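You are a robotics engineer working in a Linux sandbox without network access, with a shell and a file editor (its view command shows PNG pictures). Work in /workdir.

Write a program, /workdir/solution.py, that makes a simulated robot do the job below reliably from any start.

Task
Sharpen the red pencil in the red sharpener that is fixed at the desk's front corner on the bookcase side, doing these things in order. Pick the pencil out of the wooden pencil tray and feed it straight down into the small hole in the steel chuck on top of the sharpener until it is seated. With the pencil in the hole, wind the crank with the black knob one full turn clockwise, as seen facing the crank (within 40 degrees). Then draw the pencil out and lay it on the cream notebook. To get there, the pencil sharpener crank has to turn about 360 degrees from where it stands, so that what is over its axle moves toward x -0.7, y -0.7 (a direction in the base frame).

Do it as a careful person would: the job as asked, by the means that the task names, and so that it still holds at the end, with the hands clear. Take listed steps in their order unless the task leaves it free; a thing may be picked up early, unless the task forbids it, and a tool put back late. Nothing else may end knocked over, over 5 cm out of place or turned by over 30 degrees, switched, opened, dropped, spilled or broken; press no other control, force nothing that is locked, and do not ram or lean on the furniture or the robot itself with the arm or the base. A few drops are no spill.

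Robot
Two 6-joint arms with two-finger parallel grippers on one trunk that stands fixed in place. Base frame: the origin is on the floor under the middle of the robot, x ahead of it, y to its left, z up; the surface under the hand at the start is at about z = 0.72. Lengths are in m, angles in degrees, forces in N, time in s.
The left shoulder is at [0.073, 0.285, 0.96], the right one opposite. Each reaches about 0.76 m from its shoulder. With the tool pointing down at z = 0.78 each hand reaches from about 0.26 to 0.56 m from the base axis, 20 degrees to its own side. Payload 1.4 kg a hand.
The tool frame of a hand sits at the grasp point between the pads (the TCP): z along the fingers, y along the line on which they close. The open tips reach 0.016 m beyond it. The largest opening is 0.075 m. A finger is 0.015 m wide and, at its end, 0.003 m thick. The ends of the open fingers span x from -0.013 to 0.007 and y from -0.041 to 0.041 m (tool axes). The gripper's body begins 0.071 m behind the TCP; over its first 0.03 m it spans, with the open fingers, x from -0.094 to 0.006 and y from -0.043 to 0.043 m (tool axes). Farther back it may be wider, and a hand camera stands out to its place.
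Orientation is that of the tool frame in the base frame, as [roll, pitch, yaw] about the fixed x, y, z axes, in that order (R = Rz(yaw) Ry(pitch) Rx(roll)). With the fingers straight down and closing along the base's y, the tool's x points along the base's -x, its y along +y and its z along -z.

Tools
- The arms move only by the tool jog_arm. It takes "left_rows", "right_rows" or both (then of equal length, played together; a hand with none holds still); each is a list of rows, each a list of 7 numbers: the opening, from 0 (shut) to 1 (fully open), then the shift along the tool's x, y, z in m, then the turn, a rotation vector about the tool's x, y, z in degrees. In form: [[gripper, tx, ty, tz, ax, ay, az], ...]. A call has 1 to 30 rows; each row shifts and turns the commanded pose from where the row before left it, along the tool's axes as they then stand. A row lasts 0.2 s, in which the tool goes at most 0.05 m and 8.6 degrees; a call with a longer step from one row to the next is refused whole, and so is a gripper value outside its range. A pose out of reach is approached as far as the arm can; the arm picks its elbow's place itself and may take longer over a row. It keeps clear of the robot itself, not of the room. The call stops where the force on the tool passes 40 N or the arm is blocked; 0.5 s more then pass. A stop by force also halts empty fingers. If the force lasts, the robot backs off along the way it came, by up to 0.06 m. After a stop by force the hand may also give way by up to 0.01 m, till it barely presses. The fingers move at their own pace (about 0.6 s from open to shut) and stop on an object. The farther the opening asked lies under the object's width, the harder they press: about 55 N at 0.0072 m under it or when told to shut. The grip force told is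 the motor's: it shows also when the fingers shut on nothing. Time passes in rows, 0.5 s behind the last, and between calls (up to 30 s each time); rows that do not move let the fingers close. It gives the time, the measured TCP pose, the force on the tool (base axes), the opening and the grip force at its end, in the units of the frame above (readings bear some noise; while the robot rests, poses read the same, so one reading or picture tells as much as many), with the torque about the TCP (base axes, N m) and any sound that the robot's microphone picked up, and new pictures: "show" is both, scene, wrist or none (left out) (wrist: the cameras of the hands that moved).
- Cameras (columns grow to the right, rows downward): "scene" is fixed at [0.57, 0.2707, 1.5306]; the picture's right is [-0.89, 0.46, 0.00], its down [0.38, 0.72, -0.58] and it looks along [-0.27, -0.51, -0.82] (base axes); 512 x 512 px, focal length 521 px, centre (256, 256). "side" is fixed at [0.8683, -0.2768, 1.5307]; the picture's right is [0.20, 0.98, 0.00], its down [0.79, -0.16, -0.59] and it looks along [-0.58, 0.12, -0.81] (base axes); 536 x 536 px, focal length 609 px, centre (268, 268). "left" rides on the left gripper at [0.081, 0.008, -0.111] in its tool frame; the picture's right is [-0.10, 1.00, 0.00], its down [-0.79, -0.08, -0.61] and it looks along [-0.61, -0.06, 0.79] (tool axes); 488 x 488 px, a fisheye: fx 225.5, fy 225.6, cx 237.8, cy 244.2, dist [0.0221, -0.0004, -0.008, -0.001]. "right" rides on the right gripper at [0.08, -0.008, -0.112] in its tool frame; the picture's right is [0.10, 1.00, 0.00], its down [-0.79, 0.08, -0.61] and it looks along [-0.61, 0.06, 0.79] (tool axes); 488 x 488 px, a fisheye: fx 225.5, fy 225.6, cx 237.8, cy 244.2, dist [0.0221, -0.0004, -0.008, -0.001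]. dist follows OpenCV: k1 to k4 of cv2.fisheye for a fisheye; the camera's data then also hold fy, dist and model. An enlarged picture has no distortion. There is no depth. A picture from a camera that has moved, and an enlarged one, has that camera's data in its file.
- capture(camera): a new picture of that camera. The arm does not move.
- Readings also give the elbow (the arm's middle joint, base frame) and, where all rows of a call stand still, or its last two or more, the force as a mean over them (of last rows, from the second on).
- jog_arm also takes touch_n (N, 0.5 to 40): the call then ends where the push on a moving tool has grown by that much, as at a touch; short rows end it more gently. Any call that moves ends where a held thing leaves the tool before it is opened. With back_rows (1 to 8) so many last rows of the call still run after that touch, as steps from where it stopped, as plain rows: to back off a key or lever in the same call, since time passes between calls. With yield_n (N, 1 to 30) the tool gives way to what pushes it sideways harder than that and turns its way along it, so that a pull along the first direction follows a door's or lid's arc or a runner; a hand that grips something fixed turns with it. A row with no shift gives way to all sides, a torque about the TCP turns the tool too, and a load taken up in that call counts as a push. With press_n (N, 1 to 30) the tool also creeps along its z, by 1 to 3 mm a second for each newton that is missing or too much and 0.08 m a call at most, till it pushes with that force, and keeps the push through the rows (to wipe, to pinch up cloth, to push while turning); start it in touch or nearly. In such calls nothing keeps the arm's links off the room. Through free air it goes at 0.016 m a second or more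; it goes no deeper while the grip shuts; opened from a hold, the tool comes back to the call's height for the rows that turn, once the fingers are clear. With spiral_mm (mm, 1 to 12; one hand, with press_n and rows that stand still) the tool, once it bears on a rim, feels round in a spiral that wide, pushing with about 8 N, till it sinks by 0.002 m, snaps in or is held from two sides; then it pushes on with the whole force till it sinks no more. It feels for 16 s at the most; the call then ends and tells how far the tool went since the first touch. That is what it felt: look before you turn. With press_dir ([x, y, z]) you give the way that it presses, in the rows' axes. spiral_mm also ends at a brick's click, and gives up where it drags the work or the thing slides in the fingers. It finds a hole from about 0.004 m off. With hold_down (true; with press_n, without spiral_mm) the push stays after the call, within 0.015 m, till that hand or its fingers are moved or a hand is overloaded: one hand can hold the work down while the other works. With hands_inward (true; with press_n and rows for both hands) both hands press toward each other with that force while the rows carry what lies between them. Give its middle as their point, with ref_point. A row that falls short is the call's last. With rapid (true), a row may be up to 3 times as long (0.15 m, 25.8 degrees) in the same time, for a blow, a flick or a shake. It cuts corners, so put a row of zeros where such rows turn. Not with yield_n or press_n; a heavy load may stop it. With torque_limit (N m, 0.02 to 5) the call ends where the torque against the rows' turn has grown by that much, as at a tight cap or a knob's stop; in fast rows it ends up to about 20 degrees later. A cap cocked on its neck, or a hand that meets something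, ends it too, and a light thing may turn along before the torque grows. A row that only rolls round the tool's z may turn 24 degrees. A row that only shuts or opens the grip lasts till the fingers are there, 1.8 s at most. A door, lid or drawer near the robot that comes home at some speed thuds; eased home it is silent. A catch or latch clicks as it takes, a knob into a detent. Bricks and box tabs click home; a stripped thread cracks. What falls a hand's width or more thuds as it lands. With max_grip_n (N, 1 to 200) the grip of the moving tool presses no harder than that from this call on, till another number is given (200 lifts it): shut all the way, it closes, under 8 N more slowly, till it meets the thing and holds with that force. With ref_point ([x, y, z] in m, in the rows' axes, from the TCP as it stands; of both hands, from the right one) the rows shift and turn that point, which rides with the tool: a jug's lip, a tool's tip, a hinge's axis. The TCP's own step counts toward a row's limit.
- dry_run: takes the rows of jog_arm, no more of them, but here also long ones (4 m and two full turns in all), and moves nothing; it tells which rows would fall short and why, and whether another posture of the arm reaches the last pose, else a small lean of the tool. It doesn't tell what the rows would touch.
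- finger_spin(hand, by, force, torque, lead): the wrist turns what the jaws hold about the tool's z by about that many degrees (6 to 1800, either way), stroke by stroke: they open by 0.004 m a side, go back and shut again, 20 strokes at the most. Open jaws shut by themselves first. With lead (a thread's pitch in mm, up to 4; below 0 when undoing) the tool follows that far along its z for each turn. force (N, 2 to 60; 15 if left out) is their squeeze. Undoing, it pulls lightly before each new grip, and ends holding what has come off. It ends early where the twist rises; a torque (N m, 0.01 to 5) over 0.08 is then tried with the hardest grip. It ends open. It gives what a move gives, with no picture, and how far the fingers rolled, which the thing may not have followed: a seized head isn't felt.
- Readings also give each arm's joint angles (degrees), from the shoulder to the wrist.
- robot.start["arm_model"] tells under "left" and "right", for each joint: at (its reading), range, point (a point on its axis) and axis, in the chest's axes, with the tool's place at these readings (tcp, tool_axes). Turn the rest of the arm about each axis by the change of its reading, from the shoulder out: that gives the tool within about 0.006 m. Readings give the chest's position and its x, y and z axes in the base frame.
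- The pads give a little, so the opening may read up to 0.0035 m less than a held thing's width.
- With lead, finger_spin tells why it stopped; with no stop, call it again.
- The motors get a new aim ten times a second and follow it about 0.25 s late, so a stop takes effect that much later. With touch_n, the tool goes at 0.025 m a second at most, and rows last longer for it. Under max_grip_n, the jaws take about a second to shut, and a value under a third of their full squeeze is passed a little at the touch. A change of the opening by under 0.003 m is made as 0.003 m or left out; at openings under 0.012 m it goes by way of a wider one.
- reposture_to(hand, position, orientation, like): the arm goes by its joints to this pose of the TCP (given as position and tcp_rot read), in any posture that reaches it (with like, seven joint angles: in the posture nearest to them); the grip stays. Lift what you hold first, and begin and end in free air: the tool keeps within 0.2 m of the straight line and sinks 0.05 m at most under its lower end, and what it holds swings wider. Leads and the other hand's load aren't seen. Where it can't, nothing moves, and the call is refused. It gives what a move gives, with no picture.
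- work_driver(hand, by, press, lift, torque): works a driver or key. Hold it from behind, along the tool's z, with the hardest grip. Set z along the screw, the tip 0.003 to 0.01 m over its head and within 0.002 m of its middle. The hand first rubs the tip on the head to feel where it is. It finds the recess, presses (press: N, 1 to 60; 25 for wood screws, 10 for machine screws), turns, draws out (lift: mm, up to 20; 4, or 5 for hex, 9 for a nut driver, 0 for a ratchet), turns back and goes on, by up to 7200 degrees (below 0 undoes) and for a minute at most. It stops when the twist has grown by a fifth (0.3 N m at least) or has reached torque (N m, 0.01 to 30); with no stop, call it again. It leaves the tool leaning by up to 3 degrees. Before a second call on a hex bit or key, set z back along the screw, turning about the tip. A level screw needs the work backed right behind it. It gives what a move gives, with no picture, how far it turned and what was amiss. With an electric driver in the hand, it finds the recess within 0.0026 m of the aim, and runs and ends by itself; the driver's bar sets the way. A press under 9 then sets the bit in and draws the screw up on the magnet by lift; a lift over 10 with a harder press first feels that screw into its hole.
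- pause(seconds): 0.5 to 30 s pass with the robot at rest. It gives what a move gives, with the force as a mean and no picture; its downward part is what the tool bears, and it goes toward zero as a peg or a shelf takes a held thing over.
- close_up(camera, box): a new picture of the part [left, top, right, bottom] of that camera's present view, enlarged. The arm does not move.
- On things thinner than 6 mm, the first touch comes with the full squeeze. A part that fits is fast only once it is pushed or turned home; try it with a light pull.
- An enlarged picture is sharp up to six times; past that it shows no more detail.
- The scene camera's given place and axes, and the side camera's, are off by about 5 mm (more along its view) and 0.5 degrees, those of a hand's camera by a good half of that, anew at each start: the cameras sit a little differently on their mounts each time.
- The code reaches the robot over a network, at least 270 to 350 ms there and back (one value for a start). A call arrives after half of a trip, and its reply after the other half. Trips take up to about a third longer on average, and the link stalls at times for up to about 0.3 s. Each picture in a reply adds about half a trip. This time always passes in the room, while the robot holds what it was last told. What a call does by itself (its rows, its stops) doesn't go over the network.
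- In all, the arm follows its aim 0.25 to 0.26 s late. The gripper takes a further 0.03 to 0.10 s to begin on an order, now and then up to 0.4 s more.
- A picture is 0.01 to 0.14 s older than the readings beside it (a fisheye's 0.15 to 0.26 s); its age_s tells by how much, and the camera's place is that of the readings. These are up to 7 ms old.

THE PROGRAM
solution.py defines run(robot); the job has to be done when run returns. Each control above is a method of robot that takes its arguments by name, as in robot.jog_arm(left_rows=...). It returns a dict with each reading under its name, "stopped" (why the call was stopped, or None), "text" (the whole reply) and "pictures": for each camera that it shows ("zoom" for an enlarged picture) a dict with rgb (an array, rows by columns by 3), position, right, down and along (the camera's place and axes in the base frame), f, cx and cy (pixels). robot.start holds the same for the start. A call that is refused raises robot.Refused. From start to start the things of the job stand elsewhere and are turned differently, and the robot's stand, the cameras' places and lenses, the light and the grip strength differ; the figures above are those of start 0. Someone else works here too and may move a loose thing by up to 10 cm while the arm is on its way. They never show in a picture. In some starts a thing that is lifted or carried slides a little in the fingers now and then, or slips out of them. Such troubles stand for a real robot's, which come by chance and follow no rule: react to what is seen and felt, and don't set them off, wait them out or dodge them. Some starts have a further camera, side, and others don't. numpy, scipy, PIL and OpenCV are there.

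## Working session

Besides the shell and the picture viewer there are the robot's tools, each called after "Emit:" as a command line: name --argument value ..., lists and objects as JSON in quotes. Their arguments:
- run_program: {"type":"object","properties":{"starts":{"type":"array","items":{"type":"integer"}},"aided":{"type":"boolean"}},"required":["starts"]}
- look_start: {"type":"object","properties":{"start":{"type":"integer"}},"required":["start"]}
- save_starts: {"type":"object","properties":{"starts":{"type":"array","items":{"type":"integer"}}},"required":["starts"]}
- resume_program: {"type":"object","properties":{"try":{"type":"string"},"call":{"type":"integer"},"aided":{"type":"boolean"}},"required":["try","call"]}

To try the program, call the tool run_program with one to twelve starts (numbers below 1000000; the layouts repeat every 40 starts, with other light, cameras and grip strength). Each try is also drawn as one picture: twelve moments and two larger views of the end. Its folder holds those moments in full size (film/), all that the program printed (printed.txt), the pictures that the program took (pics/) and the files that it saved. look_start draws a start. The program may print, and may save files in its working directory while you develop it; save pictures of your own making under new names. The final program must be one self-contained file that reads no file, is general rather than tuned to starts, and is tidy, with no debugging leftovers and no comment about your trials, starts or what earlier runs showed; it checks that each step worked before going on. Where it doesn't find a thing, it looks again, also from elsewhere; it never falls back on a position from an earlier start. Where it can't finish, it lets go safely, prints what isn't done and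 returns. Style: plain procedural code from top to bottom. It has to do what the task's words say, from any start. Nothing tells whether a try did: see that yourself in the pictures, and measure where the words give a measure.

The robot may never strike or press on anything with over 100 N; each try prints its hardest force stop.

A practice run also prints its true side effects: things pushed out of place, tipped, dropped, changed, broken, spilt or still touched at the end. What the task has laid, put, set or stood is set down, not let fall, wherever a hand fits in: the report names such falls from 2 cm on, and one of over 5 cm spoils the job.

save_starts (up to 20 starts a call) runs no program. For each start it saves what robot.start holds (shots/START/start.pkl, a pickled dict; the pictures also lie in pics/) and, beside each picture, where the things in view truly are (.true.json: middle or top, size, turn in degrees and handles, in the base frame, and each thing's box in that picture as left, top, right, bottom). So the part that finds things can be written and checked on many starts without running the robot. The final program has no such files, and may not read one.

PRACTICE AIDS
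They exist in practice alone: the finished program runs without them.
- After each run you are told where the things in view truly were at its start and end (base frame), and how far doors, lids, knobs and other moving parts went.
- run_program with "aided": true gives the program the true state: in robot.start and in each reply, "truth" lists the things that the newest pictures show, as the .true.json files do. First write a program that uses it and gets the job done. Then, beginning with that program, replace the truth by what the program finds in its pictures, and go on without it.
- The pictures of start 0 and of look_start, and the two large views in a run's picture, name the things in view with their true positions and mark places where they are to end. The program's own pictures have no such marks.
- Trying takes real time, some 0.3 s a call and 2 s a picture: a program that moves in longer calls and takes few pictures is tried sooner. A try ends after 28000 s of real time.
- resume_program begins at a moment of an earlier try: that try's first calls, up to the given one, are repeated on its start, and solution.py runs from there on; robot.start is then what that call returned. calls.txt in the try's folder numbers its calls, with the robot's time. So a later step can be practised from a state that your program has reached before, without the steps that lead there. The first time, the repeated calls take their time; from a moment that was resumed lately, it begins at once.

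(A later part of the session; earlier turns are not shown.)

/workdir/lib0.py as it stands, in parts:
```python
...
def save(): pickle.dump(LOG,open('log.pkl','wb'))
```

Emit:
run_program --starts '[35,36,37,38,39]' --aided false

```text
start 35: the program ran to its end; ended at 276 s after 224 calls; force stops 0; side effects: none; picture: runs/031_start35/film.png
truly, at the start (base frame, m): pencil middle [0.58, -0.261, 0.728], turned -135.0 degrees; sharpener hole top [0.516, 0.035, 0.802], turned -135.0 degrees; pencil sharpener crank middle [0.449, 0.067, 0.786], turned to 0.0 degrees (shut 0.0, open 360.0); stamp book middle [0.498, -0.149, 0.726], turned 139.0 degrees; music box lid middle [0.228, -0.468, 0.796], turned to -0.0 degrees (shut 0.0, open 100.0); alarm clock hour button middle [0.119, -0.552, 0.782], slid to -0.0 (shut 0.0, open 0.002); music box middle [0.23, -0.47, 0.755], turned -135.0 degrees; music box crank middle [0.166, -0.427, 0.758], turned to 0.1 degrees (shut 0.0, open 360.0); alarm clock minute button middle [0.091, -0.57, 0.782], slid to -0.0 (shut 0.0, open 0.002); snake plant middle [0.219, -0.686, 0.97], turned 45.0 degrees; alarm switch middle [0.058, -0.592, 0.787], slid to 0.0 (shut 0.0, open 0.016); alarm clock middle [0.081, -0.576, 0.75], turned -147.0 degrees; coin purse middle [0.272, -0.301, 0.733]; desk calendar middle [0.494, -0.446, 0.785], turned -135.0 degrees; shavings drawer middle [0.504, 0.047, 0.74], slid to 0.0 (shut 0.0, open 0.051); receipt drawer middle [0.125, -0.496, 0.626], slid to 0.0 (shut 0.0, open 0.296)
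truly, at the end (base frame, m): pencil middle [0.503, -0.156, 0.736], turned -104.0 degrees; sharpener hole top [0.516, 0.035, 0.802], turned -135.0 degrees; pencil sharpener crank middle [0.449, 0.067, 0.783], turned to 367.0 degrees (shut 0.0, open 360.0); stamp book middle [0.498, -0.149, 0.726], turned 139.0 degrees; pencil middle [0.569, -0.249, 0.728], turned -134.0 degrees; pencil tray middle [0.583, -0.264, 0.726], turned 47.0 degrees; pencil middle [0.598, -0.277, 0.728], turned -134.0 degrees; shavings drawer middle [0.504, 0.047, 0.74], slid to 0.0 (shut 0.0, open 0.051); guide book middle [0.725, -0.216, 0.815], turned -135.0 degrees; letter drawer middle [0.437, -0.182, 0.624], slid to 0.0 (shut 0.0, open 0.296); guide book middle [0.746, -0.195, 0.815], turned -135.0 degrees; coin purse middle [0.272, -0.301, 0.733]; guide book middle [0.767, -0.173, 0.815], turned -135.0 degrees; desk calendar middle [0.494, -0.446, 0.785], turned -135.0 degrees; music box lid middle [0.228, -0.468, 0.796], turned to -0.0 degrees (shut 0.0, open 100.0); music box middle [0.23, -0.47, 0.755], turned -135.0 degrees
truly, parts that move: pencil sharpener crank turns from 0 (shut) to 360 (open) degrees: 0 at the start, 0 to 367 on the way, 367 at the end; music box lid turns from 0 (shut) to 100 (open) degrees: -0 at the start, -0 to -0 on the way, -0 at the end; alarm clock hour button slides from 0 (shut) to 2 (open) mm: -0 at the start, -0 to -0 on the way, -0 at the end; music box crank turns from 0 (shut) to 360 (open) degrees: 0.1 at the start, 0.1 to 0.1 on the way, 0.1 at the end; alarm clock minute button slides from 0 (shut) to 2 (open) mm: -0 at the start, -0 to -0 on the way, -0 at the end; alarm switch slides from 0 (shut) to 16 (open) mm: 0 at the start, 0 to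 0 on the way, 0 at the end; shavings drawer slides from 0 (shut) to 51 (open) mm: 0 at the start, 0 to 0 on the way, 0 at the end; receipt drawer slides from 0 (shut) to 296 (open) mm: 0 at the start, 0 to 0 on the way, 0 at the end
Done: the pencil is sharpened and lies on the notebook.

start 36: the program ran to its end; ended at 266 s after 218 calls; force stops 0; side effects: none; picture: runs/031_start36/film.png
truly, at the start (base frame, m): pencil middle [0.521, -0.321, 0.728], turned -135.0 degrees; sharpener hole top [0.516, 0.035, 0.802], turned -135.0 degrees; pencil sharpener crank middle [0.449, 0.067, 0.786], turned to 0.0 degrees (shut 0.0, open 360.0); stamp book middle [0.415, -0.219, 0.726], turned 95.0 degrees; music box lid middle [0.228, -0.468, 0.796], turned to -0.0 degrees (shut 0.0, open 100.0); alarm clock hour button middle [0.119, -0.552, 0.782], slid to -0.0 (shut 0.0, open 0.002); music box middle [0.23, -0.47, 0.755], turned -135.0 degrees; music box crank middle [0.166, -0.427, 0.758], turned to 0.1 degrees (shut 0.0, open 360.0); alarm clock minute button middle [0.091, -0.57, 0.782], slid to -0.0 (shut 0.0, open 0.002); snake plant middle [0.219, -0.686, 0.97], turned 45.0 degrees; alarm switch middle [0.058, -0.592, 0.787], slid to 0.0 (shut 0.0, open 0.016); alarm clock middle [0.081, -0.576, 0.75], turned -147.0 degrees; desk calendar middle [0.435, -0.506, 0.785], turned -135.0 degrees; coin purse middle [0.272, -0.301, 0.733]; shavings drawer middle [0.504, 0.047, 0.74], slid to 0.0 (shut 0.0, open 0.051); receipt drawer middle [0.125, -0.496, 0.626], slid to 0.0 (shut 0.0, open 0.296)
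truly, at the end (base frame, m): pencil middle [0.416, -0.223, 0.736], turned -145.0 degrees; sharpener hole top [0.516, 0.035, 0.802], turned -135.0 degrees; pencil sharpener crank middle [0.449, 0.067, 0.783], turned to 367.4 degrees (shut 0.0, open 360.0); stamp book middle [0.415, -0.219, 0.726], turned 96.0 degrees; pencil middle [0.507, -0.307, 0.728], turned -135.0 degrees; pencil tray middle [0.521, -0.322, 0.726], turned 45.0 degrees; pencil middle [0.536, -0.335, 0.728], turned -135.0 degrees; coin purse middle [0.272, -0.301, 0.733]; letter drawer middle [0.437, -0.182, 0.624], slid to 0.0 (shut 0.0, open 0.296); shavings drawer middle [0.504, 0.047, 0.74], slid to 0.0 (shut 0.0, open 0.051); guide book middle [0.725, -0.216, 0.815], turned -135.0 degrees; guide book middle [0.746, -0.195, 0.815], turned -135.0 degrees; desk calendar middle [0.435, -0.506, 0.785], turned -135.0 degrees; guide book middle [0.767, -0.173, 0.815], turned -135.0 degrees; music box lid middle [0.228, -0.468, 0.796], turned to -0.0 degrees (shut 0.0, open 100.0); music box middle [0.23, -0.47, 0.755], turned -135.0 degrees
truly, parts that move: pencil sharpener crank turns from 0 (shut) to 360 (open) degrees: 0 at the start, 0 to 367.4 on the way, 367.4 at the end; music box lid turns from 0 (shut) to 100 (open) degrees: -0 at the start, -0 to -0 on the way, -0 at the end; alarm clock hour button slides from 0 (shut) to 2 (open) mm: -0 at the start, -0 to -0 on the way, -0 at the end; music box crank turns from 0 (shut) to 360 (open) degrees: 0.1 at the start, 0.1 to 0.1 on the way, 0.1 at the end; alarm clock minute button slides from 0 (shut) to 2 (open) mm: -0 at the start, -0 to -0 on the way, -0 at the end; alarm switch slides from 0 (shut) to 16 (open) mm: 0 at the start,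 0 to 0 on the way, 0 at the end; shavings drawer slides from 0 (shut) to 51 (open) mm: 0 at the start, 0 to 0 on the way, 0 at the end; receipt drawer slides from 0 (shut) to 296 (open) mm: 0 at the start, 0 to 0 on the way, 0 at the end
Done: the pencil is sharpened and lies on the notebook.

start 37: the program ran to its end; ended at 261 s after 221 calls; force stops 0; side effects: none; picture: runs/031_start37/film.png
truly, at the start (base frame, m): pencil middle [0.575, -0.266, 0.728], turned -135.0 degrees; sharpener hole top [0.516, 0.035, 0.802], turned -135.0 degrees; pencil sharpener crank middle [0.449, 0.067, 0.786], turned to 0.0 degrees (shut 0.0, open 360.0); stamp book middle [0.438, -0.199, 0.726], turned 122.0 degrees; coin purse middle [0.272, -0.301, 0.733]; music box lid middle [0.228, -0.468, 0.796], turned to -0.0 degrees (shut 0.0, open 100.0); music box crank middle [0.166, -0.427, 0.758], turned to 0.1 degrees (shut 0.0, open 360.0); music box middle [0.23, -0.47, 0.755], turned -135.0 degrees; desk calendar middle [0.489, -0.451, 0.785], turned -135.0 degrees; shavings drawer middle [0.504, 0.047, 0.74], slid to 0.0 (shut 0.0, open 0.051); pencil middle [0.561, -0.252, 0.728], turned -135.0 degrees; pencil tray middle [0.574, -0.267, 0.726], turned 45.0 degrees; pencil middle [0.589, -0.28, 0.728], turned -135.0 degrees; letter drawer middle [0.437, -0.182, 0.624], slid to 0.0 (shut 0.0, open 0.296); alarm clock hour button middle [0.119, -0.552, 0.782], slid to -0.0 (shut 0.0, open 0.002); alarm clock minute button middle [0.091, -0.57, 0.782], slid to -0.0 (shut 0.0, open 0.002)
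truly, at the end (base frame, m): pencil middle [0.437, -0.204, 0.736], turned -121.0 degrees; sharpener hole top [0.516, 0.035, 0.802], turned -135.0 degrees; pencil sharpener crank middle [0.449, 0.067, 0.783], turned to 366.5 degrees (shut 0.0, open 360.0); stamp book middle [0.436, -0.198, 0.726], turned 123.0 degrees; pencil middle [0.562, -0.252, 0.728], turned -135.0 degrees; pencil tray middle [0.575, -0.268, 0.726], turned 45.0 degrees; pencil middle [0.59, -0.281, 0.728], turned -135.0 degrees; coin purse middle [0.272, -0.301, 0.733]; letter drawer middle [0.437, -0.182, 0.624], slid to 0.0 (shut 0.0, open 0.296); shavings drawer middle [0.504, 0.047, 0.74], slid to 0.0 (shut 0.0, open 0.051); guide book middle [0.725, -0.216, 0.815], turned -135.0 degrees; desk calendar middle [0.489, -0.451, 0.785], turned -135.0 degrees; guide book middle [0.746, -0.195, 0.815], turned -135.0 degrees; guide book middle [0.767, -0.173, 0.815], turned -135.0 degrees; music box lid middle [0.228, -0.468, 0.796], turned to -0.0 degrees (shut 0.0, open 100.0); music box middle [0.23, -0.47, 0.755], turned -135.0 degrees
truly, parts that move: pencil sharpener crank turns from 0 (shut) to 360 (open) degrees: 0 at the start, 0 to 366.5 on the way, 366.5 at the end; music box lid turns from 0 (shut) to 100 (open) degrees: -0 at the start, -0 to -0 on the way, -0 at the end; music box crank turns from 0 (shut) to 360 (open) degrees: 0.1 at the start, 0.1 to 0.1 on the way, 0.1 at the end; shavings drawer slides from 0 (shut) to 51 (open) mm: 0 at the start, 0 to 0 on the way, 0 at the end; letter drawer slides from 0 (shut) to 296 (open) mm: 0 at the start, 0 to 0 on the way, 0 at the end; alarm clock hour button slides from 0 (shut) to 2 (open) mm: -0 at the start, -0 to -0 on the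 way, -0 at the end; alarm clock minute button slides from 0 (shut) to 2 (open) mm: -0 at the start, -0 to -0 on the way, -0 at the end
Done: the pencil is sharpened and lies on the notebook.

start 38: the program ran to its end; ended at 265 s after 221 calls; force stops 0; side effects: none; picture: runs/031_start38/film.png
truly, at the start (base frame, m): pencil middle [0.572, -0.27, 0.728], turned -135.0 degrees; sharpener hole top [0.516, 0.035, 0.802], turned -135.0 degrees; pencil sharpener crank middle [0.449, 0.067, 0.786], turned to 0.0 degrees (shut 0.0, open 360.0); stamp book middle [0.417, -0.205, 0.726], turned -179.0 degrees; coin purse middle [0.272, -0.301, 0.733]; music box lid middle [0.228, -0.468, 0.796], turned to -0.0 degrees (shut 0.0, open 100.0); shavings drawer middle [0.504, 0.047, 0.74], slid to 0.0 (shut 0.0, open 0.051); pencil middle [0.558, -0.256, 0.728], turned -135.0 degrees; desk calendar middle [0.486, -0.455, 0.785], turned -135.0 degrees; music box crank middle [0.166, -0.427, 0.758], turned to 0.1 degrees (shut 0.0, open 360.0); pencil tray middle [0.571, -0.271, 0.726], turned 45.0 degrees; music box middle [0.23, -0.47, 0.755], turned -135.0 degrees; pencil middle [0.586, -0.284, 0.728], turned -135.0 degrees; letter drawer middle [0.437, -0.182, 0.624], slid to 0.0 (shut 0.0, open 0.296); guide book middle [0.725, -0.216, 0.815], turned -135.0 degrees
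truly, at the end (base frame, m): pencil middle [0.422, -0.214, 0.736], turned -61.0 degrees; sharpener hole top [0.516, 0.035, 0.802], turned -135.0 degrees; pencil sharpener crank middle [0.449, 0.067, 0.781], turned to 371.5 degrees (shut 0.0, open 360.0); stamp book middle [0.417, -0.206, 0.726], turned -179.0 degrees; pencil middle [0.558, -0.256, 0.728], turned -135.0 degrees; pencil tray middle [0.571, -0.271, 0.726], turned 45.0 degrees; pencil middle [0.586, -0.284, 0.728], turned -135.0 degrees; coin purse middle [0.272, -0.301, 0.733]; letter drawer middle [0.437, -0.182, 0.624], slid to 0.0 (shut 0.0, open 0.296); shavings drawer middle [0.504, 0.047, 0.74], slid to 0.0 (shut 0.0, open 0.051); desk calendar middle [0.486, -0.455, 0.785], turned -135.0 degrees; guide book middle [0.725, -0.216, 0.815], turned -135.0 degrees; guide book middle [0.746, -0.195, 0.815], turned -135.0 degrees; guide book middle [0.767, -0.173, 0.815], turned -135.0 degrees; music box lid middle [0.228, -0.468, 0.796], turned to -0.0 degrees (shut 0.0, open 100.0); music box middle [0.23, -0.47, 0.755], turned -135.0 degrees
truly, parts that move: pencil sharpener crank turns from 0 (shut) to 360 (open) degrees: 0 at the start, 0 to 371.8 on the way, 371.5 at the end; music box lid turns from 0 (shut) to 100 (open) degrees: -0 at the start, -0 to -0 on the way, -0 at the end; shavings drawer slides from 0 (shut) to 51 (open) mm: 0 at the start, 0 to 0 on the way, 0 at the end; music box crank turns from 0 (shut) to 360 (open) degrees: 0.1 at the start, 0.1 to 0.1 on the way, 0.1 at the end; letter drawer slides from 0 (shut) to 296 (open) mm: 0 at the start, 0 to 0 on the way, 0 at the end
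Done: the pencil is sharpened and lies on the notebook.

start 39: the program ran to its end; ended at 258 s after 218 calls; force stops 0; side effects: none; picture: runs/031_start39/film.png
truly, at the start (base frame, m): pencil middle [0.535, -0.307, 0.728], turned -135.0 degrees; sharpener hole top [0.481, 0.0, 0.802], turned -135.0 degrees; pencil sharpener crank middle [0.414, 0.031, 0.786], turned to 0.0 degrees (shut 0.0, open 360.0); stamp book middle [0.403, -0.243, 0.726], turned 145.0 degrees; music box lid middle [0.192, -0.504, 0.796], turned to -0.0 degrees (shut 0.0, open 100.0); music box middle [0.194, -0.506, 0.755], turned -135.0 degrees; music box crank middle [0.13, -0.463, 0.758], turned to 0.1 degrees (shut 0.0, open 360.0); alarm clock hour button middle [0.084, -0.587, 0.782], slid to -0.0 (shut 0.0, open 0.002); alarm clock minute button middle [0.056, -0.605, 0.782], slid to -0.0 (shut 0.0, open 0.002); snake plant middle [0.184, -0.721, 0.97], turned 45.0 degrees; coin purse middle [0.237, -0.336, 0.733]; alarm switch middle [0.022, -0.627, 0.787], slid to 0.0 (shut 0.0, open 0.016); desk calendar middle [0.449, -0.492, 0.785], turned -135.0 degrees; alarm clock middle [0.046, -0.612, 0.75], turned -147.0 degrees; shavings drawer middle [0.469, 0.012, 0.74], slid to 0.0 (shut 0.0, open 0.051); receipt drawer middle [0.09, -0.531, 0.626], slid to 0.0 (shut 0.0, open 0.296)
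truly, at the end (base frame, m): pencil middle [0.409, -0.254, 0.736], turned -3.0 degrees; sharpener hole top [0.481, 0.0, 0.802], turned -135.0 degrees; pencil sharpener crank middle [0.414, 0.032, 0.783], turned to 365.9 degrees (shut 0.0, open 360.0); stamp book middle [0.407, -0.244, 0.726], turned 144.0 degrees; pencil middle [0.521, -0.292, 0.728], turned -135.0 degrees; pencil tray middle [0.534, -0.308, 0.726], turned 45.0 degrees; pencil middle [0.549, -0.321, 0.728], turned -135.0 degrees; coin purse middle [0.237, -0.336, 0.733]; letter drawer middle [0.401, -0.218, 0.624], slid to 0.0 (shut 0.0, open 0.296); guide book middle [0.689, -0.251, 0.815], turned -135.0 degrees; desk calendar middle [0.449, -0.492, 0.785], turned -135.0 degrees; shavings drawer middle [0.469, 0.012, 0.74], slid to 0.0 (shut 0.0, open 0.051); guide book middle [0.711, -0.23, 0.815], turned -135.0 degrees; guide book middle [0.732, -0.209, 0.815], turned -135.0 degrees; music box lid middle [0.192, -0.504, 0.796], turned to -0.0 degrees (shut 0.0, open 100.0); music box middle [0.194, -0.506, 0.755], turned -135.0 degrees
truly, parts that move: pencil sharpener crank turns from 0 (shut) to 360 (open) degrees: 0 at the start, -0.5 to 366.1 on the way, 365.9 at the end; music box lid turns from 0 (shut) to 100 (open) degrees: -0 at the start, -0 to -0 on the way, -0 at the end; music box crank turns from 0 (shut) to 360 (open) degrees: 0.1 at the start, 0.1 to 0.1 on the way, 0.1 at the end; alarm clock hour button slides from 0 (shut) to 2 (open) mm: -0 at the start, -0 to -0 on the way, -0 at the end; alarm clock minute button slides from 0 (shut) to 2 (open) mm: -0 at the start, -0 to -0 on the way, -0 at the end; alarm switch slides from 0 (shut) to 16 (open) mm: 0 at the start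, 0 to 0 on the way, 0 at the end; shavings drawer slides from 0 (shut) to 51 (open) mm: 0 at the start, 0 to 0 on the way, 0 at the end; receipt drawer slides from 0 (shut) to 296 (open) mm: 0 at the start, 0 to 0 on the way, 0 at the end
Done: the pencil is sharpened and lies on the notebook.
```

```bash
cd /workdir && python3 - <<'E'
from PIL import Image,ImageDraw
import glob,re
runs=sorted(glob.glob('runs/030_*'))+sorted(glob.glob('runs/031_*'))
W=260
for part,rs in enumerate((runs[:6],runs[6:])):
    im=Image.new('RGB',(6*W,3*W))
    for i,r in enumerate(rs):
        P=sorted(glob.glob(r+'/pics/*.png')); k=[re.search(r'_(\w+)\.png',p.split('/')[-1]).group(1) for p in P]
        lefts=[j for j,x in enumerate(k) if x=='left']
        after=lefts[-1]+3
        rights=[j for j,x in enumerate(k) if x=='right' and j<lefts[-1]]
        before=rights[-1]+1
        for row,j in enumerate((before,after,len(P)-1)):
            t=Image.open(P[j]).convert('RGB').resize((W,W)); ImageDraw.Draw(t).text((3,3),r[-7:]+' '+('before winding','after winding','end')[row],fill=(0,255,255)); im.paste(t,(i*W,row*W))
    im.save(f'v/fin{part}.png')
E
for r in runs/030_* runs/031_*; do cmp $r/solution.py solution.py && cat $r/printed.txt; done | sort | uniq -c; cmp solution.py final.py && echo final; grep -n "#" solution.py | grep -v -- "-----"
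```

```text
     11 Done: the pencil is sharpened and lies on the notebook.
final
15:# Directions. The task names the way in which the top of the crank moves; the desk's front
16:# edge runs that way, and the crank's axle points square to it, out of the desk.
22:# Sizes of the things.
31:# How far from its point the pencil is held: for picking up, for feeding and for drawing out.
34:# Places in the robot's reach: the area to search, where the hands meet, and where the right one
35:# looks round from.
40:# Points of a hand, in its tool frame.
44:# An open finger's outline as its hand's camera sees it: outward from the middle, and back
45:# from the fingertip.
295:        inside = cv2.morphologyEx(inside, cv2.MORPH_CLOSE, np.ones((11, 1), np.uint8))  # over glare
357:    low[2] = max(low[2], 32)  # a nearly straight elbow tracks badly
514:    if bar is None or (bar[0] - rig["hole"]) @ FRONT > 0.05:  # beyond the desk's front edge
702:    for force in (3, 7):  # the firmer push levels a pencil that has turned in the fingers
743:                key=lambda seen: abs((seen - point) @ direction))  # one end may be hidden
828:    if rig["holder"] == "right" and rig["setbacks"] > 1:  # the hold itself may be at fault
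929:    if 0.88 < scale < 1.06:  # the pencil's length tells its distance better than the two views do
```

View /workdir/v/fin0.png

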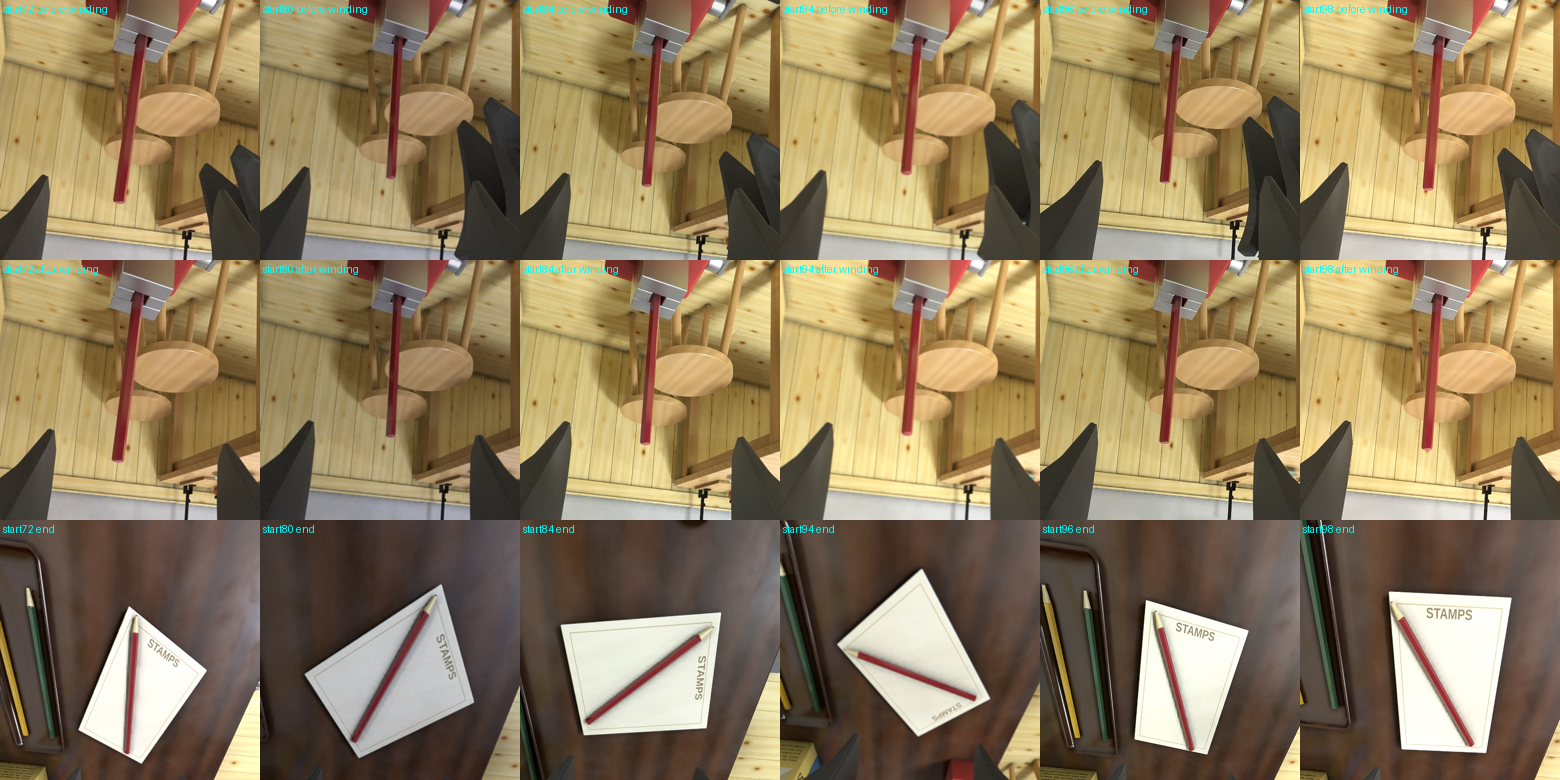

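View /workdir/v/fin1.png

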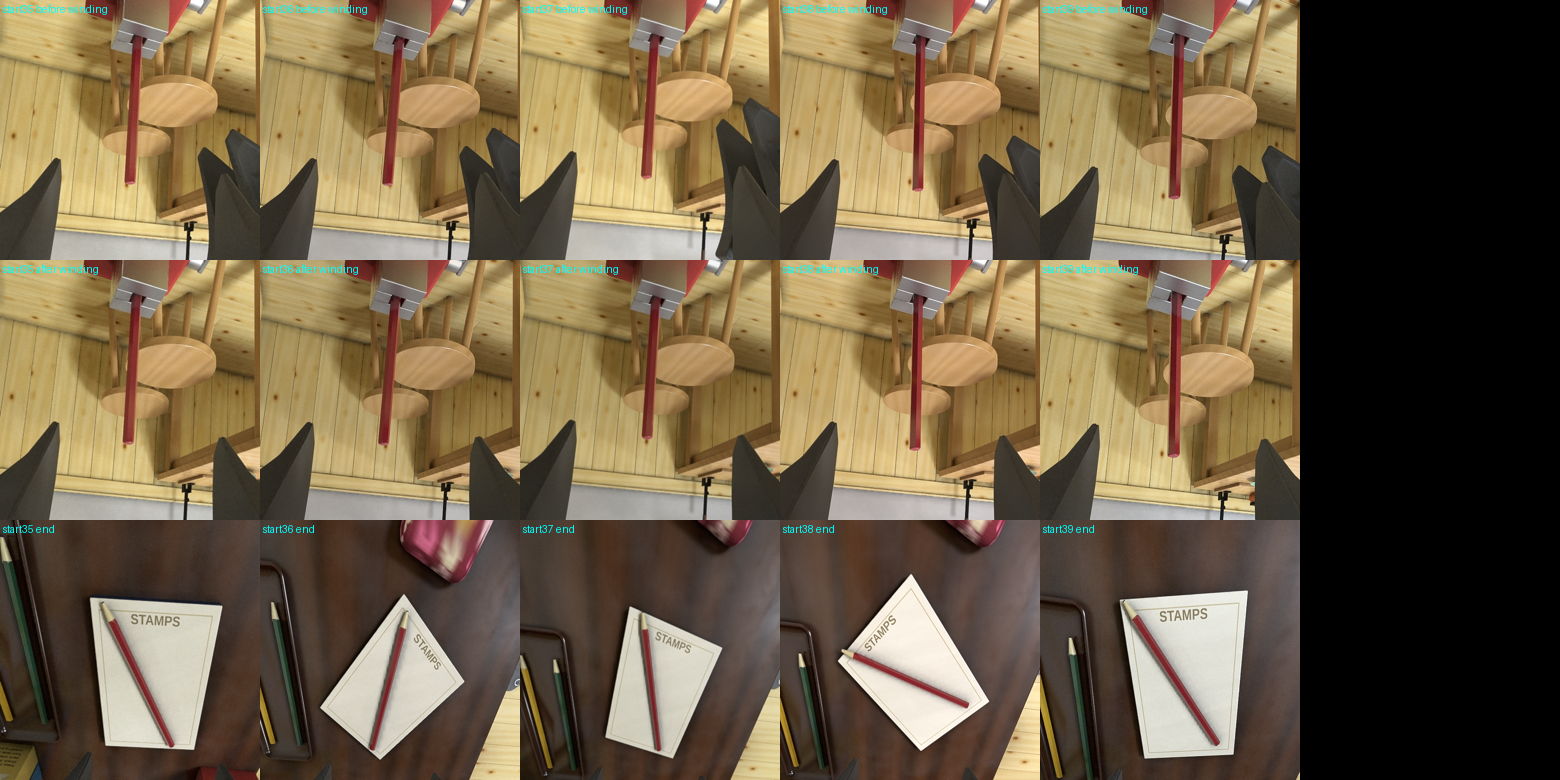

